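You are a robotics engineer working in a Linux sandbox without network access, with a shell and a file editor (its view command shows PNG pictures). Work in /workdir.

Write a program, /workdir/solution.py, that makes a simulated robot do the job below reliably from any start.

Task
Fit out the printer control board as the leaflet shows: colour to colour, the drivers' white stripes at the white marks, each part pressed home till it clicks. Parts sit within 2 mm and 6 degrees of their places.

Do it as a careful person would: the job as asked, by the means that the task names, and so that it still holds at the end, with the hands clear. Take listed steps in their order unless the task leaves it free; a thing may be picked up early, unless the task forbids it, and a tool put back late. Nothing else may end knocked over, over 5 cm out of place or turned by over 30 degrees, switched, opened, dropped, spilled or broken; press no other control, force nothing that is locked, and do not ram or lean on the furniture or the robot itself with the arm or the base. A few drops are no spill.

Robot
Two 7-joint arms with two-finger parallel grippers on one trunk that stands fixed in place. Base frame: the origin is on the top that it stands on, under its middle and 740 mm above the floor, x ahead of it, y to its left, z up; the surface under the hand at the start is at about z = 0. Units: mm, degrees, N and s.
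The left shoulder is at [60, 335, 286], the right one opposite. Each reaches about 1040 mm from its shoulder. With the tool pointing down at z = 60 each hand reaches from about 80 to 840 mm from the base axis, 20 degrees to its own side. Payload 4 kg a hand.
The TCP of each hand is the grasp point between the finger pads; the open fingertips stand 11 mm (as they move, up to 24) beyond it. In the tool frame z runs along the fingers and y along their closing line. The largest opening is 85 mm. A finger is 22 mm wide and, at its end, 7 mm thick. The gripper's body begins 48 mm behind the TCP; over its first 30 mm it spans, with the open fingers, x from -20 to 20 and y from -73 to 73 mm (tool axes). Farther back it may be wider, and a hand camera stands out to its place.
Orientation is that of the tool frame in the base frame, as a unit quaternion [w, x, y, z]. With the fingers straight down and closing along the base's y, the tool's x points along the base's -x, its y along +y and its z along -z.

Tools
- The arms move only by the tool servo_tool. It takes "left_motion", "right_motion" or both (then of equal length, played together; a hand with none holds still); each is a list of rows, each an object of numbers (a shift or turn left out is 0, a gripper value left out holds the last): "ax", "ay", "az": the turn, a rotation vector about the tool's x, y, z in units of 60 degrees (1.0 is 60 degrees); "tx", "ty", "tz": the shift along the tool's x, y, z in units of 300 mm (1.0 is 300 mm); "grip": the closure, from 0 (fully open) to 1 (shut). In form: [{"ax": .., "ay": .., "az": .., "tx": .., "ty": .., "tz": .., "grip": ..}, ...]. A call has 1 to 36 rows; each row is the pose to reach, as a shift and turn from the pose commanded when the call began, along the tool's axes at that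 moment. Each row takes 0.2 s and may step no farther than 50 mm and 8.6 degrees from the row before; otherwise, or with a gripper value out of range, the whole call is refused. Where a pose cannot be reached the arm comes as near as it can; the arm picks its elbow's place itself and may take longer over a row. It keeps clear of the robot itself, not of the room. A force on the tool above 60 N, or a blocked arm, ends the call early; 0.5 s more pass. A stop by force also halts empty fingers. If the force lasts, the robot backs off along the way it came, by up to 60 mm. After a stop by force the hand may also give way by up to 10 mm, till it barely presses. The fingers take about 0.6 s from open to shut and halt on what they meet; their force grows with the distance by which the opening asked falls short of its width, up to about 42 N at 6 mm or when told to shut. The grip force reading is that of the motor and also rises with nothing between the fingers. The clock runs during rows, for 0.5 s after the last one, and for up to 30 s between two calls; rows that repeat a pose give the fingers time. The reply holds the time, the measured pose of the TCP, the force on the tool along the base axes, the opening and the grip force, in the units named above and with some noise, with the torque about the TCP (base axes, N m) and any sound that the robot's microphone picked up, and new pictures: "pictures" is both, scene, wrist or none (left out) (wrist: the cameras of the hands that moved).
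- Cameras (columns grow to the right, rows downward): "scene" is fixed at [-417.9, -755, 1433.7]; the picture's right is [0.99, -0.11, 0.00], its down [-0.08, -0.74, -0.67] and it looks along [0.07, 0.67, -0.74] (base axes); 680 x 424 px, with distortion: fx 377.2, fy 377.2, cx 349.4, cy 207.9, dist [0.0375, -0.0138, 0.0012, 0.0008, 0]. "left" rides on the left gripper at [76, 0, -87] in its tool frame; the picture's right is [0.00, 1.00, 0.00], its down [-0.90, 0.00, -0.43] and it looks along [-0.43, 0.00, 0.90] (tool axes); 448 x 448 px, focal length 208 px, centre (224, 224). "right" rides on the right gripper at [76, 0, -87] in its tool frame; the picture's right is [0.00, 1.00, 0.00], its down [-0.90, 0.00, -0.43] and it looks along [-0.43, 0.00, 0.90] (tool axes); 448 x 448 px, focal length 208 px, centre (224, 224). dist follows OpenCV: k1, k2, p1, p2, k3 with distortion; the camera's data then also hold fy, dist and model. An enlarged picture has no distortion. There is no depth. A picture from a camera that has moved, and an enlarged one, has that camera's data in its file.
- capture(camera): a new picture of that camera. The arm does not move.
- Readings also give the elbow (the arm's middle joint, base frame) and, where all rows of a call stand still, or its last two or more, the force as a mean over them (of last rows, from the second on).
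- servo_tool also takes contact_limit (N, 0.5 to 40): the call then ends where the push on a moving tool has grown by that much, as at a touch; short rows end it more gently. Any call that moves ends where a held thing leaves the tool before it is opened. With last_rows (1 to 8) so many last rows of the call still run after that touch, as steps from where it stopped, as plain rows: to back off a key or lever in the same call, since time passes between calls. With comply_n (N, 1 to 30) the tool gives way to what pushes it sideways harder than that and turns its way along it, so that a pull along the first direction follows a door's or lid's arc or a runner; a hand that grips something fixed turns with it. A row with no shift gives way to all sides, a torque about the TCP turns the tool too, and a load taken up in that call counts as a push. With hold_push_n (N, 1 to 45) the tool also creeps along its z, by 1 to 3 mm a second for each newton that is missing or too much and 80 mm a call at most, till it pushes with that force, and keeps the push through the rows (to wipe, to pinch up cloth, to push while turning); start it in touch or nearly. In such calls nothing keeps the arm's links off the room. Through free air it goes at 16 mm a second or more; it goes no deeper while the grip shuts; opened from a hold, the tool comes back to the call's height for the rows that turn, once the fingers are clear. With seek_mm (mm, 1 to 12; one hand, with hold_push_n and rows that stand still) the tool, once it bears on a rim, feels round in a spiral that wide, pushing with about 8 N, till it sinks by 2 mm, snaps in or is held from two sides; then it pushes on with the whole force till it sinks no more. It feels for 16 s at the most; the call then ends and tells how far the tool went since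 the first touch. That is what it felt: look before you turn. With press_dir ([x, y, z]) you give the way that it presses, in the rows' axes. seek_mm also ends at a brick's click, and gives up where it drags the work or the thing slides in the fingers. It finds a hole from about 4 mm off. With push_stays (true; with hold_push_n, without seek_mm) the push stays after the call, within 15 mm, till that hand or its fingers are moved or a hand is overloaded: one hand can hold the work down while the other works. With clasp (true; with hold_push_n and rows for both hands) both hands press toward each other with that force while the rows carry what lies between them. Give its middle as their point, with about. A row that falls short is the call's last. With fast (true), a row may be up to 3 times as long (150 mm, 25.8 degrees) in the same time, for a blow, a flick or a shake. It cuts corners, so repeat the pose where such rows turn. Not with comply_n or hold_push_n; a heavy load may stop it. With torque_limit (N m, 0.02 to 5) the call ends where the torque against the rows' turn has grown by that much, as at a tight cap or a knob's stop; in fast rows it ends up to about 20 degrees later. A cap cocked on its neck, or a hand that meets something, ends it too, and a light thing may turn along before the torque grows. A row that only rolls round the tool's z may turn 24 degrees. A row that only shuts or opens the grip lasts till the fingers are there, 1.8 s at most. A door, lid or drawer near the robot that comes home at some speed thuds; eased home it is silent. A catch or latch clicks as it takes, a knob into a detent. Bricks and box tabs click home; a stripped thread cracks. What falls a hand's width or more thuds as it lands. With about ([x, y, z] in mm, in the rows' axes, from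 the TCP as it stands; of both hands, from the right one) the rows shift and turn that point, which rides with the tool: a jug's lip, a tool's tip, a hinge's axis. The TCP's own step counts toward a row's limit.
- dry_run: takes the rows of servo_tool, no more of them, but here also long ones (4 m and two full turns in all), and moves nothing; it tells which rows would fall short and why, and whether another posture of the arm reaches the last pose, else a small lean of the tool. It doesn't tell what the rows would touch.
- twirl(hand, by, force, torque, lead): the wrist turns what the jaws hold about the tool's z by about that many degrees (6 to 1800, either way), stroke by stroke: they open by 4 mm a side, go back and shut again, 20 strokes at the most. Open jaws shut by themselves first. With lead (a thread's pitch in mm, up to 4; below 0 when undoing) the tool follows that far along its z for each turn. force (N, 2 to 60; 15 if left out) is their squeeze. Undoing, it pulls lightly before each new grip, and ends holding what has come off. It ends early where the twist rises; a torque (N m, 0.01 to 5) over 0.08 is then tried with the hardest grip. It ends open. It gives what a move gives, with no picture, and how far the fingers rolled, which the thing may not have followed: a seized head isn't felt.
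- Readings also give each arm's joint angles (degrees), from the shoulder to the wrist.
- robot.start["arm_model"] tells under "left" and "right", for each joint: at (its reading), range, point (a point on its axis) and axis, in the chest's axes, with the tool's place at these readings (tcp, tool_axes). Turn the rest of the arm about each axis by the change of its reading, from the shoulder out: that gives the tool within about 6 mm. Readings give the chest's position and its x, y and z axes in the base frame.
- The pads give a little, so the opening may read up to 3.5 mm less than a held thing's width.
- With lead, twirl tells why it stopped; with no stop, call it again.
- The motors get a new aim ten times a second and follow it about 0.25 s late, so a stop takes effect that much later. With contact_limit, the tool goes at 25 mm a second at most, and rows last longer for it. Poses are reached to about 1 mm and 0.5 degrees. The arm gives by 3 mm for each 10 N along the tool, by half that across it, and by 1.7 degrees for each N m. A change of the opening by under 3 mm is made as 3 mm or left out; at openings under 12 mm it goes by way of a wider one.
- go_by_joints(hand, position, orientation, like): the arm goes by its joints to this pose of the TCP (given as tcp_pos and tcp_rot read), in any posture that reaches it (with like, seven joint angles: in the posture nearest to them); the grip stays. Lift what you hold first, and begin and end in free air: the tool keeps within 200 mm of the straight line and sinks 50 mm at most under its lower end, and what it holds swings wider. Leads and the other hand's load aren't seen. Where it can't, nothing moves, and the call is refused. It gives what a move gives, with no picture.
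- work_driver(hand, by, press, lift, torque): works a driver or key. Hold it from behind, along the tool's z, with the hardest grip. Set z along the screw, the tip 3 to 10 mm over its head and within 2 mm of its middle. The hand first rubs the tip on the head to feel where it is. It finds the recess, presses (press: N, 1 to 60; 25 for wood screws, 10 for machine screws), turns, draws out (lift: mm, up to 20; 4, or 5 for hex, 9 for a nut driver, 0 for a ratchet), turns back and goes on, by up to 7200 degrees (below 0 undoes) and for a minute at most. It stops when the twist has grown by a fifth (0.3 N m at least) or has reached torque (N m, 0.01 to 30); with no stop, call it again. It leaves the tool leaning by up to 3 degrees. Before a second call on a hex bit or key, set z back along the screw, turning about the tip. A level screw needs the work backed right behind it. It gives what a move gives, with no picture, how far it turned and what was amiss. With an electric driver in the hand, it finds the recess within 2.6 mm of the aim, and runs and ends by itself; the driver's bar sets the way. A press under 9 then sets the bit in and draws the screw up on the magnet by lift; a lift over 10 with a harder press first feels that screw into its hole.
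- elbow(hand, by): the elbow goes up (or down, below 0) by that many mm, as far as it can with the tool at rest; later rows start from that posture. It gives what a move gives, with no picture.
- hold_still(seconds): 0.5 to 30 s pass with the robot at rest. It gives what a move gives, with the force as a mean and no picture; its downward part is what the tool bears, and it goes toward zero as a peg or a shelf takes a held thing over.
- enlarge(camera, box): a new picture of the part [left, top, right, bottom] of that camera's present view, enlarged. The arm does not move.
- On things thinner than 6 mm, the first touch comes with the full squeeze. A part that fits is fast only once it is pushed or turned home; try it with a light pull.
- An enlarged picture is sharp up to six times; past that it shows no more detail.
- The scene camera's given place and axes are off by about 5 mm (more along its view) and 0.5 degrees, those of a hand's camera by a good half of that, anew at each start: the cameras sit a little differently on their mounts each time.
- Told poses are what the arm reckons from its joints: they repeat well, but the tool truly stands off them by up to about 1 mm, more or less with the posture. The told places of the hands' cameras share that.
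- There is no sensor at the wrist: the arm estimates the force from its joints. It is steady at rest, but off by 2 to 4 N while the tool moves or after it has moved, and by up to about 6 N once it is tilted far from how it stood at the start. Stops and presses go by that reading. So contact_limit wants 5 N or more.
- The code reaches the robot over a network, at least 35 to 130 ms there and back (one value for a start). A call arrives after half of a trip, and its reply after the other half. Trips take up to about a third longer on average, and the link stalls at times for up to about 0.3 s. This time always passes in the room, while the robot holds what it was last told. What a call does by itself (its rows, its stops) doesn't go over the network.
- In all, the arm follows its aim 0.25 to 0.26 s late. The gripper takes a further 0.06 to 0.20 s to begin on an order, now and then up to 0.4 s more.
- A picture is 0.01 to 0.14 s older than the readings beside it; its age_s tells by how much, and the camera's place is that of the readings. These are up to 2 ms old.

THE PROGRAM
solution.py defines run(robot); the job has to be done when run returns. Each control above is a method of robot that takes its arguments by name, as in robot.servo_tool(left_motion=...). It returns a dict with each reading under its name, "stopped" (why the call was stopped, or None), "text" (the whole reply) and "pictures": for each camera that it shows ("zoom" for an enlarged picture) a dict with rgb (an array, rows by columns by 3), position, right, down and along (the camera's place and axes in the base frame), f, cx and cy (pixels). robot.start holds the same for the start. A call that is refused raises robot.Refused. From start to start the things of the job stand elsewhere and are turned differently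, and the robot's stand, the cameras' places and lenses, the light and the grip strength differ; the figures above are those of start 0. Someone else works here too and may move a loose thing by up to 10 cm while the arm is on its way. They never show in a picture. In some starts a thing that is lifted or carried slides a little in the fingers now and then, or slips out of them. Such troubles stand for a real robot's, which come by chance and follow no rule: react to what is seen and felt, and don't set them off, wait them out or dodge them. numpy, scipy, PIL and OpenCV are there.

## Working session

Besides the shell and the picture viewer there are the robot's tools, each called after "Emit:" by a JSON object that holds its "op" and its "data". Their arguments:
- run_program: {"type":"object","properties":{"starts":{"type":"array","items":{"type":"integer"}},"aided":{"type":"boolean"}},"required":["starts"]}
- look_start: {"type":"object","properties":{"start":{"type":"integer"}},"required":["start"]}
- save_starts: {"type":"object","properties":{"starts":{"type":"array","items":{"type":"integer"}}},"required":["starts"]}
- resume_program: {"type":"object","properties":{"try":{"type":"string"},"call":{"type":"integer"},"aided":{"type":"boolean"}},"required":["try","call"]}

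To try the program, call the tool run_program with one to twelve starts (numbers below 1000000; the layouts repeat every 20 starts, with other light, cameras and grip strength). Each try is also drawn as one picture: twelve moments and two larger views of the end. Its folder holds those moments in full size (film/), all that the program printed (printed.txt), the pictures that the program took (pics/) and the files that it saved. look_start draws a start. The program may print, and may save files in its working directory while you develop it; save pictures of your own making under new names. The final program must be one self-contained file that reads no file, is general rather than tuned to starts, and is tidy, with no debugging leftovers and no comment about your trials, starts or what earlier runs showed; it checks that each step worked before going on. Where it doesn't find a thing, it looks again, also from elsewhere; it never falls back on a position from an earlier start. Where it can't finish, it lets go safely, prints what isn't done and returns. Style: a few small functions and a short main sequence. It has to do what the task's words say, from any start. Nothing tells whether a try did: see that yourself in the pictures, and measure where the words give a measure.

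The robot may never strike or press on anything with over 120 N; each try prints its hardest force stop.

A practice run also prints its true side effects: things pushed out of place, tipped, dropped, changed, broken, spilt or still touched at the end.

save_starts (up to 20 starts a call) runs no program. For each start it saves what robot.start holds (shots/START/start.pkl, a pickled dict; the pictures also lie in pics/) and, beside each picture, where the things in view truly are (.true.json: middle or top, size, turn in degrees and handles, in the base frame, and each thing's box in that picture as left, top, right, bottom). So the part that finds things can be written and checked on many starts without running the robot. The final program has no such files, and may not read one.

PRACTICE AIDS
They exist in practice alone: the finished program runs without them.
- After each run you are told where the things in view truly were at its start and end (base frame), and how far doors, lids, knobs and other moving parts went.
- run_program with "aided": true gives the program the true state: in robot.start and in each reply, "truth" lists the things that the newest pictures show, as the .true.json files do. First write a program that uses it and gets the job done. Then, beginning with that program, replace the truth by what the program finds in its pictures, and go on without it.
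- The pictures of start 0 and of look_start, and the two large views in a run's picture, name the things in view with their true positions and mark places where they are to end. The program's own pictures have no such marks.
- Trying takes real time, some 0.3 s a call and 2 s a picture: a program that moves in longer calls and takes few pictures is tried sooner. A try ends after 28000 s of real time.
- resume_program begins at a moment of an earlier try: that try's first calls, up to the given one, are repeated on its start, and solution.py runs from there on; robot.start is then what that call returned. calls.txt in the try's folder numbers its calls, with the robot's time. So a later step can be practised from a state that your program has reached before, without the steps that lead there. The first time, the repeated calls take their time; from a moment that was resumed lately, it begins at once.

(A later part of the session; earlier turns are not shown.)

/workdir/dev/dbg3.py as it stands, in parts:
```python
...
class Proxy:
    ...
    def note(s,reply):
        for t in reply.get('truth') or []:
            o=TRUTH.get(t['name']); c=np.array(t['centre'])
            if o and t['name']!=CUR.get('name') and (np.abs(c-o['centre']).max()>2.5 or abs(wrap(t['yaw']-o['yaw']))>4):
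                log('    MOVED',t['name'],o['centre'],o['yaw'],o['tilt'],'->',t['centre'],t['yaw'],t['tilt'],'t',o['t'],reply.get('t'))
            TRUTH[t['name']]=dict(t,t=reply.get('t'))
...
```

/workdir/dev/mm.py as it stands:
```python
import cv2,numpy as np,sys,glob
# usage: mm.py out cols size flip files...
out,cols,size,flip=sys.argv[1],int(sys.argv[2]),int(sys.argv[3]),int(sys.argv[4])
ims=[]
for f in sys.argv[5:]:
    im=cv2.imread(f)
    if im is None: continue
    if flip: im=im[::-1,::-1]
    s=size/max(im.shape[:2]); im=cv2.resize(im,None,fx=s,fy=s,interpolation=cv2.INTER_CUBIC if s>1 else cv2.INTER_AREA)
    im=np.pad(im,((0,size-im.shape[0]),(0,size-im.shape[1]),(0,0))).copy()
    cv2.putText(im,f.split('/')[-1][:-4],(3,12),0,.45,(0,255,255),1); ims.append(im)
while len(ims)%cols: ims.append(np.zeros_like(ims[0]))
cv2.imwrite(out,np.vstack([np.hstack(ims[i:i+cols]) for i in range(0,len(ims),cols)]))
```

```bash
cd /workdir; sed -i "s/            o=TRUTH.get(t\['name'\]); c=np.array(t\['centre'\])/            t=dict({'yaw':0,'tilt':0},**t); o=TRUTH.get(t['name']); c=np.array(t['centre'])/" dev/dbg3.py; grep -n "t=dict" dev/dbg3.py; grep -v "try \|sight\|  tray\|found" runs/019_start13/log.txt | cut -c1-150 | awk '/== red fuse/{f=1} f||/SETBACK|==|MOVED|push|HEARD/' | head -220; head -40 /tmp/top.log
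```

```text
10:            t=dict({'yaw':0,'tilt':0},**t); o=TRUTH.get(t['name']); c=np.array(t['centre'])
== red driver t 182.0 real 298
  push 11 from 1.2 [-2.  0.  4.] to 1.1 [-2.  0. 11.]  w 20.3
    HEARD snap t 229.3
  push 38 from 1.1 [-2.  0. 11.] to 0.7 [-2.  0. 33.] clicked w 20.3
    HEARD pop t 230.2
    HEARD snap t 246.8
  push 53 from 1.0 [-2. -1.  1.] to -0.7 [-4.  1. 26.] clicked w 0.0
== green driver t 251.5 real 399
  push 11 from 1.5 [ 0. -0.  1.] to 1.4 [-2.  1. 12.]  w 20.3
  push 38 from 1.4 [-2.  1. 12.] to 1.3 [-4.  1. 40.]  w 20.3
    HEARD snap t 302.0
  push 53 from 1.1 [-1.  1.  1.] to -0.4 [-3. -0. 21.] clicked w 0.0
== blue driver t 306.6 real 490
  push 11 from 1.5 [ 0. -1. -0.] to 1.4 [-2. -0. 12.]  w 20.3
  push 38 from 1.4 [-2. -0. 12.] to 1.3 [-3. -1. 40.]  w 20.3
    HEARD snap t 358.1
  push 53 from 1.0 [0. 0. 2.] to -0.4 [-2.  3. 29.] clicked w 0.0
== yellow driver t 362.7 real 585
  push 11 from 1.6 [0. 0. 1.] to 1.5 [-2.  0. 14.]  w 20.3
  push 38 from 1.5 [-2.  0. 14.] to 1.5 [-2.  1. 40.]  w 20.3
    HEARD snap t 413.9
  push 53 from 1.1 [0. 1. 1.] to -0.3 [-2. -1. 21.] clicked w 0.0
== red heatsink t 418.6 real 681
  push 11 from 1.4 [ 0. -2.  4.] to 1.3 [-0.  0. 13.]  w 12.7
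    HEARD snap t 453.3
  push 38 from 1.3 [-0.  0. 13.] to -2.5 [-2.  1. 36.] clicked w 12.7
    HEARD pop t 456.1
    HEARD snap t 471.5
  push 53 from 1.2 [-1. -0.  6.] to -0.5 [-5.  0. 37.] clicked w 0.0
== green heatsink t 476.1 real 769
  push 11 from 1.5 [0. 2. 1.] to 1.3 [-2.  1. 12.]  w 12.7
    HEARD snap t 505.6
  push 38 from 1.3 [-2.  1. 12.] to 0.1 [-4.  0. 21.] clicked w 12.7
SETBACK the green heatsink is not in its place t 511.5
    MOVED printer control board [376.0, 245.0, 25.0] -135.0 0 -> [375.0, 245.0, 30.0] -136.0 4 t 526.4 527.4
    MOVED red stepper driver [425.0, 255.0, 22.0] -135.0 0 -> [424.0, 254.0, 29.0] -136.0 4 t 526.4 527.4
    MOVED green stepper driver [406.0, 235.0, 22.0] -135.0 0 -> [404.0, 234.0, 29.0] -135.0 3 t 526.4 527.4
    MOVED blue stepper driver [386.0, 215.0, 22.0] -135.0 0 -> [384.0, 215.0, 29.0] -135.0 4 t 526.4 527.4
    MOVED yellow stepper driver [366.0, 195.0, 22.0] -135.0 0 -> [364.0, 195.0, 29.0] -136.0 4 t 526.4 527.4
    MOVED red heat sink [425.0, 255.0, 33.0] -45.0 0 -> [423.0, 255.0, 40.0] -46.0 4 t 526.4 527.4
    MOVED printer control board [375.0, 245.0, 30.0] -136.0 4 -> [376.0, 243.0, 25.0] -136.0 0 t 527.4 528.4
    MOVED red stepper driver [424.0, 254.0, 29.0] -136.0 4 -> [426.0, 253.0, 22.0] -136.0 0 t 527.4 528.4
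    MOVED green stepper driver [404.0, 234.0, 29.0] -135.0 3 -> [406.0, 233.0, 22.0] -135.0 0 t 527.4 528.4
    MOVED blue stepper driver [384.0, 215.0, 29.0] -135.0 4 -> [386.0, 213.0, 22.0] -135.0 0 t 527.4 528.4
    MOVED yellow stepper driver [364.0, 195.0, 29.0] -136.0 4 -> [366.0, 194.0, 22.0] -136.0 0 t 527.4 528.4
    MOVED red heat sink [423.0, 255.0, 40.0] -46.0 4 -> [425.0, 253.0, 33.0] -46.0 0 t 527.4 528.4
    HEARD pop t 528.4
  push 11 from 1.6 [-1. -2.  0.] to 1.3 [-2.  0. 11.]  w 12.7
    HEARD snap t 541.0
  push 38 from 1.3 [-2.  0. 11.] to 0.2 [-2. -0. 18.] clicked w 12.7
== blue heatsink t 546.4 real 877
  push 11 from 1.5 [-1.  0.  1.] to 1.3 [-1.  1. 13.]  w 12.7
    HEARD snap t 576.7
  push 38 from 1.3 [-1.  1. 13.] to 0.2 [-2. -0. 14.] clicked w 12.7
== yellow heatsink t 582.1 real 928
  push 11 from 1.4 [-1.  1.  1.] to 1.1 [-1. -1. 12.]  w 12.7
    HEARD snap t 620.1
  push 38 from 1.1 [-1. -1. 12.] to -1.4 [-2. -0. 24.] clicked w 12.7
== red fuse t 625.6 real 987
 plan left  final cost 5.10 axis 1 open+10 touch 1 start [ 225.   76.   33. -115.    0.  -45.] goal [369. 277.  42.  44.   0.  45.] 4s
  locate 044_loc_red_fuse [ 0.  -0.6  0.3  0.1  0.   0. ] match 0.77 like 0.79 
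        TRUE [-0.2  0.1  0.5] yaw -110 tilt 90/90
    MOVED blue fuse [152.0, 61.0, 11.0] -36.0 90 -> [152.0, 61.0, 10.0] 171.0 90 t 643.9 645.8
  lower -0.9 [-0.5 -0.1] 
    MOVED blue fuse [152.0, 61.0, 10.0] 171.0 90 -> [153.0, 60.0, 10.0] -68.0 90 t 645.8 647.0
    MOVED blue fuse [153.0, 60.0, 10.0] -68.0 90 -> [153.0, 60.0, 11.0] -36.0 90 t 647.0 647.9
  picked w 19.2 of 19.0
  held [0.2 0.  0.1] [ 0.  -0.5 -0.1] match 0.57 w 19.2
        TRUE [-0.3  0.   0. ] yaw 44 tilt 2/1
  board 045_aim True [ 0.2 -0.1  0.6  0. ] match 0.88
  lower 0.4 [0.1 0.5] 
  held [0. 0. 0.] [ 0.  -0.6  0. ] match 0.37 w 19.2
        TRUE [0.3 0.4 0.5] yaw 44 tilt 2/1
  board 046_aim True [-0.2 -0.2  0.   0. ] match 0.84
  push 11 from 5.4 [ 1. -1. -1.] to 3.4 [ 0.  1. 12.]  w 19.2
    HEARD snap t 670.1
  push 38 from 3.4 [ 0.  1. 12.] to 0.6 [ 0. -0. 10.] clicked w 19.2
  swing left [-14. 330. 260.  59.] True [-50.  77. -76.  98.  32.  80. 102.]
  board  True [-0.1  0.  -0.2 -0.1] match 0.80
  locate 047_loc_red_fuse [-0.5  0.7  0.   0.   0.  -0.9] match 0.58 like 0.67 
        TRUE [-0.4  0.2 -0.1] yaw 44 tilt 2/0
== blue fuse t 681.9 real 1076
 plan right final cost 4.80 axis 1 open+10 touch 1 start [141.  69.  34. -39.   0. -35.] goal [ 317.  227.   39. -136.    0.   55.] 3s
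  swing left [ 62. 250. 450. 180.] True [  4.  22. -12. 130.   9.  28. 113.]
  swing right [ 78. 404. 260. 244.] True [ 10.  -8.   2.  88.   0. 100.   1.]
  locate 048_loc_blue_fuse [ 0.  -0.1 -0.7  0.1  0.   0. ] match 0.71 like 0.78 
        TRUE [ 1.2 -0.7  0.5] yaw -36 tilt 90/90
  lower -0.9 [-0.2 -0. ] 
  picked w 18.7 of 19.0
  held [0.2 0.1 0.1] [ 0.  -0.1 -0.1] match 0.55 w 18.7
        TRUE [-0.9  0.8  0.6] yaw -136 tilt 0/0
  board 049_aim True [ 0.2 -0.6 -0.1  0.2] match 0.80
  lower -0.0 [-0.6 -0.2] 
  held [0. 0. 0.] [ 0.  -0.3  0. ] match 0.52 w 18.7
        TRUE [-1.3  0.7  0.5] yaw -135 tilt 0/1
  board 050_aim True [-0.3  0.2 -0.1  0. ] match 0.82
    HEARD snap t 734.0
  push 11 from 5.4 [ 1.  1. -2.] to 1.6 [-1. -1. 11.] clicked w 18.7
  push 38 from 1.6 [-1. -1. 11.] to 1.6 [-1. -1. 11.] clicked w 18.7
  board  True [-0.3 -0.2  0.3  0. ] match 0.79
  locate 051_loc_blue_fuse [0.6 0.5 0.  0.  0.  0.6] match 0.52 like 0.71 
        TRUE [ 0.3 -0.6  0.9] yaw -136 tilt 1/0
== green terminal block t 742.2 real 1178
 plan left  final cost 3.33 axis 0 open+10 touch 0 start [250. 149.  35. 161.   0. -50.] goal [415. 296.  44. -45.   0.  40.] 1s
  swing right [  9. 250. 450. 180.] True [  49.   62.  -41.   56. -143.  -73.  141.]
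  swing left [-47. 330. 260. 207.] True [-56.  -8.   5.  87.   1. 100.  -0.]
  locate 052_loc_green_terminal_block [ 1.9  0.   3.9  0.  -0.7  0. ] match 0.75 like 0.82 twin 0.73
        TRUE [-0.8 -0.3  0.5] yaw 70 tilt 90/90
  lower 0.2 [-0.4  0.7] 
  picked w 20.3 of 20.3
  held [0.1 0.1 0. ] [-0.1 -0.3  0.1] match 0.53 w 20.3
        TRUE [ 0.   0.3 -0.1] yaw -136 tilt 1/0
  board 053_aim True [ 0.8  0.3  0.  -0.2] match 0.79
  lower -0.3 [-0.4 -0. ] 
  held [ 0.   0.1 -0.1] [0.  0.3 0. ] match 0.51 w 20.3
        TRUE [ 0.1 -0.5 -0.2] yaw -136 tilt 1/0
  board 054_aim True [-0.2 -0.2  0.  -0.1] match 0.80
    HEARD snap t 794.1
  push 11 from 2.0 [-0.  1.  0.] to 0.5 [-1. -0. 10.] clicked w 20.3
  push 38 from 0.5 [-1. -0. 10.] to 0.5 [-1. -0. 10.] clicked w 20.3
  board  True [-0.1  0.2 -0.2  0. ] match 0.78
  locate 055_loc_green_terminal_block [ 0.   0.3  0.   0.   0.  -0.1] match 0.49 like 0.38 twin 0.25
        TRUE [-0.1  0.6  1.1] yaw -136 tilt 0/0
== orange terminal block t 800.7 real 1266
 plan right final cost 3.43 axis 0 open+10 touch 0 start [154. 158.  34.   3.   0. -50.] goal [389. 271.  44. -46.   0.  40.] 1s
  swing left [ 62. 250. 450. 180.] True [  32.   28.   38.  124.  -30.   37. -107.]
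  swing right [ 77. 480. 260. 285.] True [  8.  -8.   0.  87.  -0. 100.   1.]
  locate 056_loc_orange_terminal_block [-1.   0.  -2.4  0.  -0.7  0. ] match 0.65 like 0.77 twin 0.69
        TRUE [ 1.  -0.8  0.5] yaw -88 tilt 90/90
  lower 0.3 [-0.2  0.3] 
  picked w 15.1 of 15.2
  held [0.  0.  0.1] [0. 0. 0.] match 0.46 w 15.1
        TRUE [-1.5 -0.2  0.8] yaw -136 tilt 1/0
  board 057_aim True [-0.2 -0.1  0.3  0.3] match 0.81
  lower -0.8 [ 0.3 -0.1] 
  held [0.  0.1 0. ] [ 0.  -0.3 -0.1] match 0.34 w 15.1
        TRUE [-1.1 -0.6  1. ] yaw -135 tilt 1/0
  board 058_aim True [0.2 0.  0.  0. ] match 0.69
  push 11 from 3.1 [-2. -1.  6.] to 2.9 [-1. -0. 12.]  w 15.1
    HEARD snap t 854.5
  push 38 from 3.1 [-1. -0. 12.] to 1.9 [-1. -2. 26.] clicked w 15.1
PLAY FAILED right [389.3  269.9   57.45 -45.13   1.06  41.4   -0.  ] [389.1  268.9   53.15 -45.24   1.11  41.19   0.  ] [ 26.9  74.8 -48.2  55.2   5.7
  board  True [-0.1  0.1  0.2  0.2] match 0.76
  locate 059_loc_orange_terminal_block [-0.1  0.5  0.   0.   0.   0.4] match 0.56 like 0.45 twin 0.37
        TRUE [-0.2 -0.3  0.6] yaw -135 tilt 0/0
== purple radio module t 862.5 real 1362
 plan right final cost 0.00 axis 1 open+10 touch 0 start [ 180.   53.   36. -135.    0.    0.] goal [ 310.  220.   43. -135.    0.    0.] 0s
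  locate 060_loc_purple_radio_module [ 2.5 -1.2  0.   0.   0.  -2.2] match 0.74 like 0.78 
        TRUE [ 0.2 -0.9  0.1] yaw -136 tilt 4/0
  lower -0.0 [-0.1  0.3] 
  picked w 23.9 of 24.0
  held [-0.1 -0.1  0. ] [-0.2  0.   0.3] match 0.43 w 23.9
        TRUE [-0.8  0.5  0.5] yaw -135 tilt 3/0
  board 061_aim True [ 0.  -0.2 -0.1 -0.1] match 0.72
  lower 0.0 [ 0.2 -0.1] 
  held [0.  0.1 0. ] [-0.2  0.   0.3] match 0.35 w 23.9
        TRUE [-0.3  1.   0.2] yaw -135 tilt 3/0
  board 062_aim False [0. 0. 0. 0.] match 0.13
SETBACK the control board has moved t 885.7
  lower 0.6 [-0.2  0.1] stop
 plan right final cost 0.12 axis 1 open+10 touch 0 start [183.  54.  36.  43.   0.   0.] goal [ 309.  220.   43. -135.    0.    0.] 0s
  locate 063_loc_purple_radio_module [-0.7 -0.6  0.   0.   0.   0.1] match 0.59 like 0.74 
        TRUE [0.3 0.  0.1] yaw -136 tilt 4/0
  lower -0.0 [-0.1  0.2] 
  picked w 23.9 of 24.0
  held [0.  0.1 0. ] [-0.3 -0.6  0.5] match 0.60 w 23.9
        TRUE [-0.3  0.7  0.3] yaw 45 tilt 3/1
  board 064_aim True [ 0.   0.1 -0.1  0. ] match 0.75
  lower 0.1 [ 0.2 -0.2] 
  held [0. 0. 0.] [-0.1 -0.8  0.2] match 0.50 w 23.9
        TRUE [-0.8  0.   0.2] yaw 45 tilt 2/1
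  board 065_aim False [0. 0. 0. 0.] match 0.05
SETBACK the control board has moved t 925.2
  lower 0.3 [-0.1  0.6] stop
 plan left  final cost 0.28 axis 1 open+10 touch 0 start [ 180.   51.   36. -137.    0.   10.] goal [312. 222.  43.  45.   0.  10.] 0s
  swing right [  9. 250. 450. 180.] True [ 36.  43. -54. 111.  46.  50. 108.]
  swing left [-67. 330. 260. 290.] True [-57.  -7.   4.  87.   1. 100.  -1.]
  locate 066_loc_purple_radio_module [ 1.  -0.2  0.   0.   0.   3.2] match 0.65 like 0.73 
        TRUE [-0.5  0.5  0.1] yaw -136 tilt 4/0
  lower -0.1 [-0.2  0.3] 
  picked w 23.9 of 24.0
  held [0.1 0.  0.1] [0.  0.2 0. ] match 0.23 w 23.9
        TRUE [ 0.3 -0.3  0.5] yaw 44 tilt 4/0
  board 067_aim True [ 0.2  0.7 -0.1 -0.3] match 0.67
  lower -0.3 [-0.4 -0.3] 
  held [ 0.1 -0.1  0.1] [ 0.2  0.1 -0.3] match 0.34 w 23.9
        TRUE [ 0.3  0.  -0.4] yaw 44 tilt 4/0
  board 068_aim True [ 0.3  0.3 -0.1 -0.1] match 0.54
  push 11 from 4.8 [ 1. -1. -1.] to 3.5 [-1.  1. 11.]  w 23.9
    HEARD snap t 985.5
  push 38 from 3.5 [-1.  1. 11.] to 1.0 [ 0.  2. 10.] clicked w 23.9
  board  True [-0.1 -0.2 -0.1  0. ] match 0.77
  locate 069_loc_purple_radio_module [-0.1 -0.5  0.   0.   0.   0.6] match 0.66 like 0.72 
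        TRUE [-0.3  0.   0.7] yaw 44 tilt 3/0
== teal fan bridge t 991.1 real 1560
 plan left  final cost 0.04 axis 1 open+10 touch 0 start [ 282.   34.   32. -122.    0.    0.] goal [ 397.  223.   65. -136.    0.    0.] 0s
  locate 070_loc_teal_fan_bridge [-1.1  2.4  0.   0.   0.  -1.1] match 0.65 like 0.68 
        TRUE [-0.2  0.3  0. ] yaw 57 tilt 0/0
  lower -0.0 [ 0.  -0.2] 
  picked w 43.9 of 44.0
  held [ 0.5 -0.1  0.2] [ 0.  -0.3  0.1] match 0.55 w 43.9
        TRUE [-0.4 -0.2 -0.2] yaw 45 tilt 0/0
  board 071_aim True [-0.5 -0.2 -0.1  0. ] match 0.83
  lower 0.2 [-0.4 -0.5] 
  held [0. 0. 0.] [ 0.   0.  -0.1] match 0.58 w 43.9
        TRUE [ 0.3  0.  -0.5] yaw 45 tilt 0/0
  board 072_aim True [ 0.  -0.3  0.   0. ] match 0.83
  push 11 from 1.2 [-0.  1. -0.] to 1.1 [-2.  1. 12.]  w 43.9
    HEARD snap t 1023.6
  push 38 from 1.1 [-2.  1. 12.] to -0.0 [-2.  1. 21.] clicked w 43.9
  board  True [0.1 0.  0.2 0. ] match 0.83
  locate 073_loc_teal_fan_bridge [-0.1 -0.1  0.   0.   0.   0. ] match 0.71 like 0.74 
        TRUE [ 0.2 -0.5  0.5] yaw 45 tilt 0/0
  swing left [ 62. 250. 450. 180.] True [  8.  27. -12. 121.  10.  33. -72.]
elbow left [  24.   75.  348.  -60.   -8.  -86.   69.  -48.    3. -144.] [406. 654. 705.  80.  82.  52. 140.  57. 100. 134.]
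elbow right [  -9. -345.  394.    5.   -8.  -67.   35. -146.  -91. -110.] [426.  24. 703. 103.  76.  12. 119.  65. 100. 145.]
END t 1035.3 real 1633
spent {'servo_tool': (527, 1228), 'go_by_joints': (19, 124), 'dry_run': (182, 76), 'enlarge': (110, 67), 'capture': (12, 14)} cpu 127
11:47:22
%Cpu(s):  2.4 us,  0.0 sy,  0.0 ni, 97.6 id,  0.0 wa,  0.0 hi,  0.0 si,  0.0 st 
MiB Mem :   3984.7 total,   3472.4 free,    326.2 used,    408.2 buff/cache     
MiB Swap:      0.0 total,      0.0 free,      0.0 used.   3658.5 avail Mem 

  PID USER      PR  NI    VIRT    RES    SHR S  %CPU  %MEM     TIME+ COMMAND
    1 root      10 -10   65228  13344   9976 S   0.0   0.3   1:04.19 process_a+
    2 root      20   0       0      0      0 S   0.0   0.0   0:00.00 kthreadd
    3 root      20   0       0      0      0 S   0.0   0.0   0:00.00 pool_work+
    4 root       0 -20       0      0      0 I   0.0   0.0   0:00.00 kworker/R+
    5 root       0 -20       0      0      0 I   0.0   0.0   0:00.00 kworker/R+
11:52:22
%Cpu(s): 51.2 us,  0.0 sy,  0.0 ni, 48.8 id,  0.0 wa,  0.0 hi,  0.0 si,  0.0 st 
MiB Mem :   3984.7 total,   3242.4 free,    610.8 used,    354.6 buff/cache     
MiB Swap:      0.0 total,      0.0 free,      0.0 used.   3374.0 avail Mem 

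  PID USER      PR  NI    VIRT    RES    SHR S  %CPU  %MEM     TIME+ COMMAND
 5003 agent     20   0  658068 346624  64136 R 100.0   8.5   0:25.40 python3.13
    1 root      10 -10   66768  14576   9976 S   0.0   0.4   1:06.07 process_a+
    2 root      20   0       0      0      0 S   0.0   0.0   0:00.00 kthreadd
    3 root      20   0       0      0      0 S   0.0   0.0   0:00.00 pool_work+
    4 root       0 -20       0      0      0 I   0.0   0.0   0:00.00 kworker/R+
11:57:22
%Cpu(s):  0.0 us,  0.0 sy,  0.0 ni,100.0 id,  0.0 wa,  0.0 hi,  0.0 si,  0.0 st 
MiB Mem :   3984.7 total,   3385.1 free,    557.3 used,    265.4 buff/cache     
MiB Swap:      0.0 total,      0.0 free,      0.0 used.   3427.4 avail Mem 

  PID USER      PR  NI    VIRT    RES    SHR S  %CPU  %MEM     TIME+ COMMAND
    1 root      10 -10   66772  14580   9976 S   0.0   0.4   1:06.92 process_a+
    2 root      20   0       0      0      0 S   0.0   0.0   0:00.00 kthreadd
    3 root      20   0       0      0      0 S   0.0   0.0   0:00.00 pool_work+
    4 root       0 -20       0      0      0 I   0.0   0.0   0:00.00 kworker/R+
    5 root       0 -20       0      0      0 I   0.0   0.0   0:00.00 kworker/R+
12:02:22
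%Cpu(s):  0.0 us,  2.4 sy,  0.0 ni, 97.6 id,  0.0 wa,  0.0 hi,  0.0 si,  0.0 st 
MiB Mem :   3984.7 total,   3439.3 free,    555.8 used,    212.9 buff/cache     
MiB Swap:      0.0 total,      0.0 free,      0.0 used.   3429.0 avail Mem 

  PID USER      PR  NI    VIRT    RES    SHR S  %CPU  %MEM     TIME+ COMMAND
    1 root      10 -10   66768  14576   9976 S   0.0   0.4   1:07.84 process_a+
```

```bash
cd /workdir; cut -c1-170 runs/019_start3/log.txt; for s in 0 2 3 4 5 7 9 13; do echo $s $(stat -c %y runs/019_start$s/log.txt | cut -c12-19) $(stat -c %y runs/019_start$s/film.png | cut -c12-19); done
```

```text
  swing right [-78. 250. 450. 180.] True [ -29.   23.   14.   84.   -6.   73. -136.]
  sight left 0.79 [ 262.47 -211.86    0.    -91.93]
  sight left 0.80 [ 262.84 -208.34    0.    -91.94]
  sight left 0.80 [ 266.19 -210.69    0.    -91.94]
  sight left 0.78 [ 264.47 -212.25    0.    -91.95]
    MOVED printer control board [264.0, -210.0, 25.0] -92.0 0 -> [320.0, -213.0, 25.0] -93.0 0 t None 33.8
  sight left 0.14 [ 264.47 -212.25    0.    -91.95]
  sight left 0.81 [ 318.81 -210.91    0.    -92.42]
  sight left 0.72 [ 321.46 -212.5     0.    -92.44]
  sight left 0.78 [ 320.1  -215.1     0.    -92.44]
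  sight left 0.80 [ 317.39 -213.63    0.    -92.43]
  sight left 0.77 [ 318.84 -210.95    0.    -92.45]
  board  True [0.1 0.1 0.1 0. ] match 0.78
sag left -0.35 [ 1.69  2.25 -1.37]
  swing left [-10. 250. 450. 180.] True [ 69.  53.  15.  65. -13.  64.  38.]
elbow left [  6. -27. 507.  11.  -8. -14.  51. -39.  38. -91.] [243. 346. 703.  92.  58.  52.  89.  22. 100. 154.]
elbow right [  39. -417.  672.  -73.   -8.    4.   84.   -6.   73. -136.] [ 204. -279.  703.  -29.   23.   14.   87.    1.  100.    0.]
END t 83.6 real 123
spent {'servo_tool': (20, 70), 'go_by_joints': (2, 12), 'dry_run': (22, 7), 'enlarge': (11, 14), 'capture': (9, 12)} cpu 8
0 11:50:16 00:00:00
2 11:50:07 00:00:00
3 11:50:18 00:00:00
4 11:49:35 00:00:00
5 11:49:46 00:00:00
7 11:49:38 00:00:00
9 11:49:07 00:00:00
13 12:16:08 00:00:00
```

```bash
cd /workdir; awk '/== red driver/{f=1} /== blue driver/{f=0} /== red heatsink/{f=1} /== red fuse/{f=0} f' runs/019_start13/log.txt | grep -v "MOVED\|tray\|swing" | cut -c1-130 | head -120; R=runs/019_start13; python3 dev/mm.py /tmp/o.jpg 4 480 0 $R/02[5-9]_loc*.jpg $R/03[0-2]_loc*.jpg $R/06[1245]_aim.jpg $R/068_aim.jpg
```

```text
== red driver t 182.0 real 298
 plan left  final cost 1.08 axis 1 open+10 touch 1 start [ 515.  468.   36. -136.    0.    0.] goal [ 425.  255.   46. -135.    0.
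  locate 003_loc_red_driver [ 0.1 -0.1  0.   0.   0.   1.1] match 0.78 like 0.88 twin 0.59
        TRUE [ 0.3 -0.5 -0.1] yaw -135 tilt 0/0
  lower -0.3 [-0.1 -0.2] 
  picked w 20.3 of 20.3
  held [ 0.  -0.2  0.1] [0.  0.1 0.1] match 0.75 w 20.3
        TRUE [-1.1  0.1 -0.5] yaw -135 tilt 0/0
  board 004_aim True [-0.6  0.3  0.2 -0.2] match 0.80
  lower 0.1 [ 0.5 -0.2] 
  held [0. 0. 0.] [ 0.1  0.  -0.1] match 0.51 w 20.3
        TRUE [-0.5  0.2 -0.7] yaw -135 tilt 0/0
  board 005_aim True [-0.2 -0.2 -0.3  0. ] match 0.75
  push 11 from 1.2 [-2.  0.  4.] to 1.1 [-2.  0. 11.]  w 20.3
    HEARD snap t 229.3
  push 38 from 1.1 [-2.  0. 11.] to 0.7 [-2.  0. 33.] clicked w 20.3
    HEARD pop t 230.2
  board  True [ 0.3 -0.2  0.1  0. ] match 0.80
  locate 006_loc_red_driver [0.5 0.3 0.  0.  0.  0. ] match 0.73 like 0.76 twin 0.50
        TRUE [ 0.8 -0.3  0.9] yaw -135 tilt 0/0
  lower -2.0 [-0.6  0.4] stop
    HEARD snap t 246.8
  push 53 from 1.0 [-2. -1.  1.] to -0.7 [-4.  1. 26.] clicked w 0.0
  board  True [-0.1  0.4  0.   0. ] match 0.81
  locate 007_loc_red_driver [0.  0.  0.  0.  0.  0.1] match 0.82 like 0.78 twin 0.54
        TRUE [-0.6 -0.6 -0.2] yaw -135 tilt 0/0
== green driver t 251.5 real 399
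 plan left  final cost 0.84 axis 1 open+10 touch 0 start [ 458.  412.   36. -135.    0.    0.] goal [ 406.  235.   46. -135.    0.
  locate 008_loc_green_driver [ 0.3  0.2  0.   0.   0.  -0.4] match 0.79 like 0.90 twin 0.61
        TRUE [ 0.   0.1 -0.1] yaw -135 tilt 0/0
  lower 0.3 [-0.2  0.2] 
  picked w 20.3 of 20.3
  held [ 0.  -0.2  0. ] [ 0.  -0.5  0. ] match 0.75 w 20.3
        TRUE [-0.6  0.2 -0.3] yaw -135 tilt 0/1
  board 009_aim True [ 0.  -0.1  0.2  0.1] match 0.79
  lower -0.2 [-0. -0.] 
  held [0. 0. 0.] [ 0.  -0.3  0. ] match 0.66 w 20.3
        TRUE [0.4 0.1 0.1] yaw -135 tilt 0/1
  board 010_aim True [ 0.   0.  -0.4  0. ] match 0.78
  push 11 from 1.5 [ 0. -0.  1.] to 1.4 [-2.  1. 12.]  w 20.3
  push 38 from 1.4 [-2.  1. 12.] to 1.3 [-4.  1. 40.]  w 20.3
  board  True [-0.1  0.   0.2  0. ] match 0.81
  locate 011_loc_green_driver [-0.3 -0.3  0.   0.   0.   0. ] match 0.74 like 0.73 twin 0.48
        TRUE [ 0.2 -0.5 -0.7] yaw -135 tilt 0/0
  lower -3.5 [ 0.8 -0.4] stop
    HEARD snap t 302.0
  push 53 from 1.1 [-1.  1.  1.] to -0.4 [-3. -0. 21.] clicked w 0.0
  board  True [0.1 0.  0.1 0. ] match 0.84
  locate 012_loc_green_driver [0.  0.  0.  0.  0.  0.2] match 0.82 like 0.79 twin 0.53
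        TRUE [ 0.3  0.  -0.4] yaw -135 tilt 0/0
== red heatsink t 418.6 real 681
 plan left  final cost 0.45 axis 1 open+10 touch 0 start [ 602.  431.   34. -110.    0.    0.] goal [ 427.  259.   54. -135.    0.
  locate 023_loc_red_heatsink [ 0.  -0.1  0.   0.   0.   0. ] match 0.73 like 0.70 
        TRUE [ 0.2 -0.4  0. ] yaw -20 tilt 0/0
  lower -0.1 [0.4 0. ] 
  picked w 12.7 of 13.0
  held [ 0.  -0.2  0.1] [ 0.  -0.2  0.2] match 0.56 w 12.7
        TRUE [-0.2 -0.2  0.6] yaw -45 tilt 0/0
  board 024_aim True [-0.3  0.   0.   0. ] match 0.77
  lower -0.1 [0.3 0.2] 
  held [0.1 0.  0.1] [-0.1  0.2  0.1] match 0.30 w 12.7
        TRUE [-0.7 -0.4  0.2] yaw -45 tilt 0/0
  board 025_aim True [-0.1 -0.2 -0.1  0. ] match 0.67
  push 11 from 1.4 [ 0. -2.  4.] to 1.3 [-0.  0. 13.]  w 12.7
    HEARD snap t 453.3
  push 38 from 1.3 [-0.  0. 13.] to -2.5 [-2.  1. 36.] clicked w 12.7
    HEARD pop t 456.1
  board  True [ 0.3 -0.2  0.   0. ] match 0.80
  locate 026_loc_red_heatsink [ 0.6  0.7  0.   0.   0.  -0.4] match 0.56 like 0.50 
        TRUE [1.  0.8 1.7] yaw -45 tilt 0/0
  lower -1.9 [-0.3 -0.2] 
    HEARD snap t 471.5
  push 53 from 1.2 [-1. -0.  6.] to -0.5 [-5.  0. 37.] clicked w 0.0
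  board  True [-0.2  0.1 -0.1  0. ] match 0.81
  locate 027_loc_red_heatsink [ 0.1  1.1  0.   0.   0.  -0.1] match 0.63 like 0.52 
        TRUE [ 0.2 -0.4 -0.2] yaw -45 tilt 0/0
== green heatsink t 476.1 real 769
 plan left  final cost 0.26 axis 1 open+10 touch 0 start [ 629.  409.   35. -144.    0.    0.] goal [ 404.  236.   54. -135.    0.
  locate 028_loc_green_heatsink [-0.3 -0.1  0.   0.   0.   0. ] match 0.75 like 0.68 
        TRUE [-0.3 -0.1  0. ] yaw 126 tilt 0/0
  lower 0.4 [ 0.  -0.3] 
  picked w 12.7 of 13.0
  held [ 0.1 -0.1  0.1] [0. 0. 0.] match 0.57 w 12.7
        TRUE [-0.4 -0.1  0.3] yaw 135 tilt 0/0
  board 029_aim True [0.1 0.3 0.1 0. ] match 0.76
  lower -0.4 [ 0.4 -0.1] 
  held [0. 0. 0.] [ 0.  -0.1  0. ] match 0.30 w 12.7
        TRUE [ 0.1  0.  -0.1] yaw 135 tilt 0/0
  board 030_aim True [-0.2 -0.3 -0.1  0. ] match 0.73
  push 11 from 1.5 [0. 2. 1.] to 1.3 [-2.  1. 12.]  w 12.7
    HEARD snap t 505.6
  push 38 from 1.3 [-2.  1. 12.] to 0.1 [-4.  0. 21.] clicked w 12.7
  board  True [0.4 0.1 0.  0. ] match 0.77
  locate 031_loc_green_heatsink [2.1 1.  0.  0.  0.  0. ] match 0.45 like 0.41 
        TRUE [ 1.5  1.  -0.2] yaw 135 tilt 0/0
SETBACK the green heatsink is not in its place t 511.5
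 plan left  final cost 0.26 axis 1 open+10 touch 0 start [ 403.  234.   54. -135.    0.    0.] goal [ 404.  236.   54. -135.    0.
  locate 032_loc_green_heatsink [-2.4  0.1  0.   0.   0.  -0.1] match 0.52 like 0.62 
        TRUE [-0.2 -0.6 -0.2] yaw 135 tilt 0/0
  lower -0.3 [0.2 0.2] 
PLAY FAILED left [ 405.24  235.67   66.19 -135.21    0.03   -0.08    0.  ] [ 403.8   236.1    61.15 -135.33    0.19    0.17   -0. 
    HEARD pop t 528.4
PLAY FAILED left [ 403.8   236.1    94.8  -135.33    0.19    0.17   -0.  ] [ 405.3   235.7   100.25 -135.23    0.19    0.17    0. 
  picked w 12.7 of 13.0
  held [-0.1 -0.2 -0.1] [-0.2  0.1  0.2] match 0.54 w 12.7
        TRUE [ 0.1  0.  -0.4] yaw 135 tilt 1/0
  board 033_aim True [ 0.6  0.9 -0.1 -0.6] match 0.73
  lower -0.4 [-0.1  0.3] 
  held [0. 0. 0.] [-0.1  0.   0.1] match 0.25 w 12.7
        TRUE [-0.8  0.7 -0.3] yaw 135 tilt 1/0
  board 034_aim True [-0.4 -0.1 -0.1 -0.1] match 0.65
  push 11 from 1.6 [-1. -2.  0.] to 1.3 [-2.  0. 11.]  w 12.7
    HEARD snap t 541.0
  push 38 from 1.3 [-2.  0. 11.] to 0.2 [-2. -0. 18.] clicked w 12.7
  board  True [0.1 0.2 0.1 0.1] match 0.78
  locate 035_loc_green_heatsink [ 0.1  1.1  0.   0.   0.  -0.3] match 0.52 like 0.48 
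        TRUE [-0.2  0.  -0.2] yaw 134 tilt 0/0
== blue heatsink t 546.4 real 877
 plan left  final cost 0.26 axis 1 open+10 touch 0 start [536. 287.  35. 167.   0.   0.] goal [385. 215.  54.  44.   0.   0.] 1s
  locate 036_loc_blue_heatsink [0.5 0.  0.  0.  0.  0. ] match 0.72 like 0.80 
```

View /tmp/o.jpg

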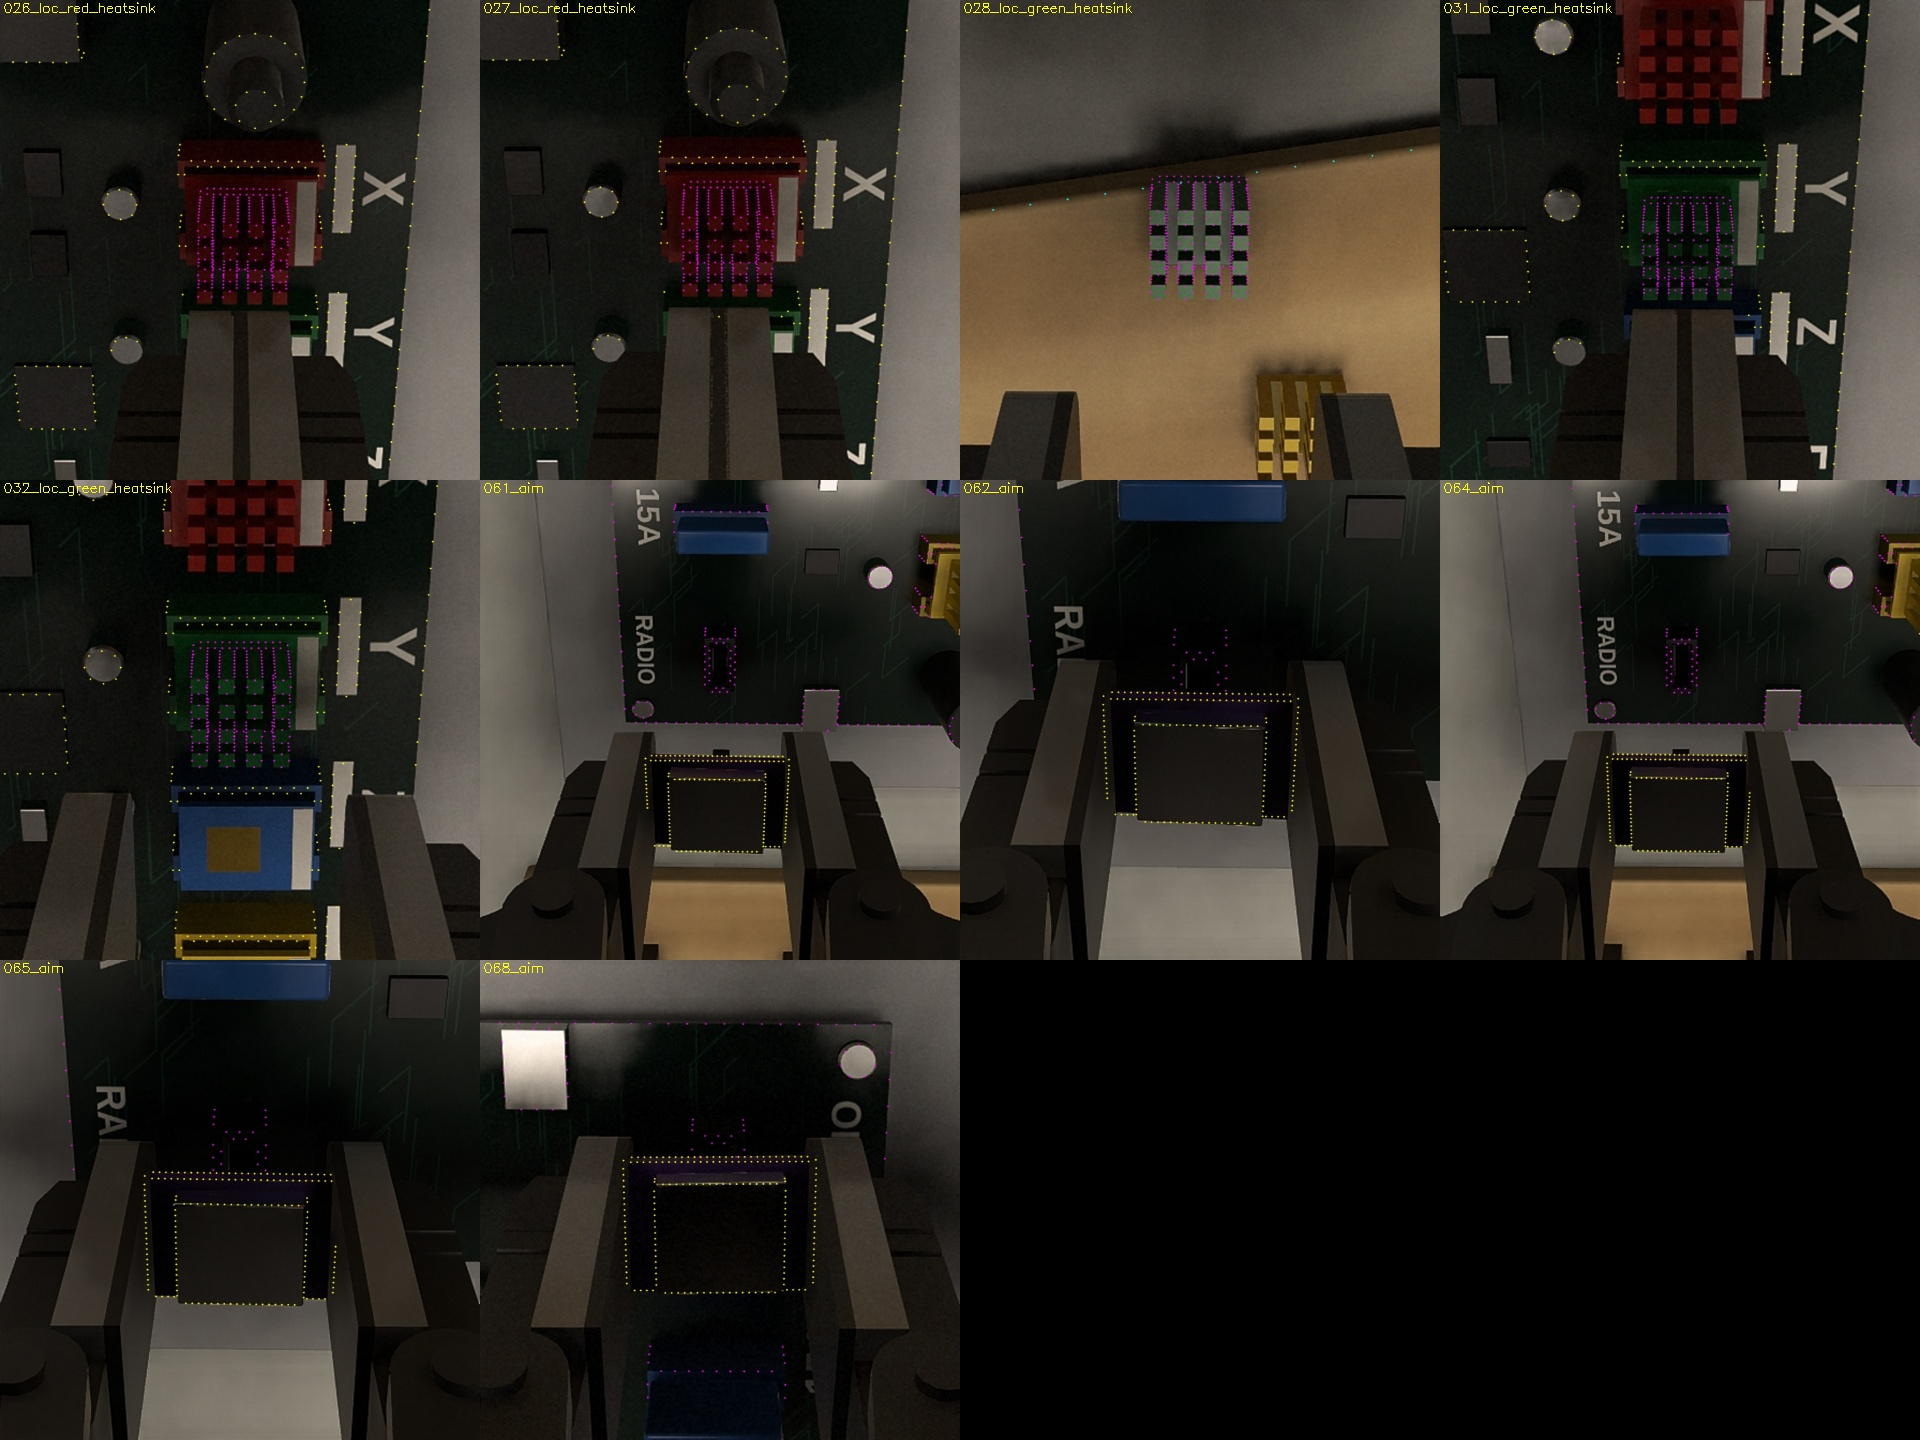

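```bash
cd /workdir; awk '$2>227 && $2<234 || $2>451 && $2<459 || $2>504&&$2<510' runs/019_start13/calls.txt; grep -h -B3 -A1 "pop" runs/0*/log.txt | cut -c1-120 | head -40; grep -n "PLAY FAILED" -A0 runs/019_start13/log.txt | cut -c1-700
```

```text
160 227.4 s servo_tool
161 228.4 s servo_tool
162 229.3 s servo_tool
163 230.2 s servo_tool
164 231.8 s servo_tool
165 232.7 s servo_tool
166 233.7 s servo_tool
167 233.7 s dry_run
168 233.8 s dry_run
376 451.4 s servo_tool
377 452.3 s servo_tool
378 453.3 s servo_tool
379 454.2 s servo_tool
380 456.1 s servo_tool
381 457.1 s servo_tool
382 458.0 s servo_tool
383 458.1 s dry_run
384 458.1 s dry_run
428 504.7 s servo_tool
429 505.6 s servo_tool
430 506.6 s servo_tool
431 508.0 s servo_tool
432 508.9 s servo_tool
433 509.9 s servo_tool
434 509.9 s dry_run
  push 11 from 1.2 [-2.  0.  4.] to 1.1 [-2.  0. 11.]  w 20.3
    HEARD snap t 229.3
  push 38 from 1.1 [-2.  0. 11.] to 0.7 [-2.  0. 33.] clicked w 20.3
    HEARD pop t 230.2
  board  True [ 0.3 -0.2  0.1  0. ] match 0.80
--
  push 11 from 1.4 [ 0. -2.  4.] to 1.3 [-0.  0. 13.]  w 12.7
    HEARD snap t 453.3
  push 38 from 1.3 [-0.  0. 13.] to -2.5 [-2.  1. 36.] clicked w 12.7
    HEARD pop t 456.1
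  board  True [ 0.3 -0.2  0.   0. ] match 0.80
--
    MOVED blue stepper driver [384.0, 215.0, 29.0] -135.0 4 -> [386.0, 213.0, 22.0] -135.0 0 t 527.4 528.4
    MOVED yellow stepper driver [364.0, 195.0, 29.0] -136.0 4 -> [366.0, 194.0, 22.0] -136.0 0 t 527.4 528.4
    MOVED red heat sink [423.0, 255.0, 40.0] -46.0 4 -> [425.0, 253.0, 33.0] -46.0 0 t 527.4 528.4
    HEARD pop t 528.4
PLAY FAILED left [ 403.8   236.1    94.8  -135.33    0.19    0.17   -0.  ] [ 405.3   235.7   100.25 -135.23    0.19    0
  picked w 12.7 of 13.0
231:PLAY FAILED left [ 405.24  235.67   66.19 -135.21    0.03   -0.08    0.  ] [ 403.8   236.1    61.15 -135.33    0.19    0.17   -0.  ] [ 22.9  30.1  10.5 123.  -11.4  27.5 -48.4] 81, 0.0] | right_wrist_force: [1.1, 2.2, -0.9] | right_wrist_torque: [-0.14, 0.17, 0.05] | right_grip_width: 84.8 | right_grip_force: 0.1 | right_joint angles: [9.6, -7.7, 1.4, 87.4, 0.1, 100.3, 1.1] | right_elbow: [5.0, -345.0, 702.8] | left joints allow a turn about the tool's z of: [300.0, -180.0] | chest position: [-0.1, 0.0, 285.8] | chest axes: [[1.0, 0.0, -0.0002], [0.0, 1.0, -0.0001], [0.0002, 0.0001, 1.0]]
--
239:PLAY FAILED left [ 403.8   236.1    94.8  -135.33    0.19    0.17   -0.  ] [ 405.3   235.7   100.25 -135.23    0.19    0.17    0.  ] [ 24.8  24.9  12.7 120.6  -9.1  35.1 -50.6] 0.081, 0.0] | right_wrist_force: [1.1, 2.3, -0.9] | right_wrist_torque: [-0.16, 0.15, 0.08] | right_grip_width: 84.8 | right_grip_force: 0.1 | right_joint angles: [9.6, -7.7, 1.4, 87.4, 0.1, 100.3, 1.1] | right_elbow: [5.0, -345.0, 702.8] | left joints allow a turn about the tool's z of: [300.0, -180.0] | chest position: [-0.1, 0.0, 285.8] | chest axes: [[1.0, 0.0, 0.0], [0.0, 1.0, 0.0], [0.0, 0.0, 1.0]] | heard: pop
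--
377:PLAY FAILED right [389.3  269.9   57.45 -45.13   1.06  41.4   -0.  ] [389.1  268.9   53.15 -45.24   1.11  41.19   0.  ] [ 26.9  74.8 -48.2  55.2   5.7  57.1  88.5] , 0.864, 0.144] | right_wrist_force: [-0.1, 0.4, 1.8] | right_wrist_torque: [-0.32, -0.08, 0.01] | right_grip_width: 20.0 | right_grip_force: 0.1 | right_joint angles: [26.9, 74.8, -48.2, 55.2, 5.7, 57.1, 88.5] | right_elbow: [424.1, -153.0, 400.1] | right joints allow a turn about the tool's z of: [290.0, -100.0] | chest position: [-0.1, 0.0, 285.8] | chest axes: [[1.0, 0.0, 0.0], [0.0, 1.0, 0.0], [0.0, 0.0, 1.0]]
```

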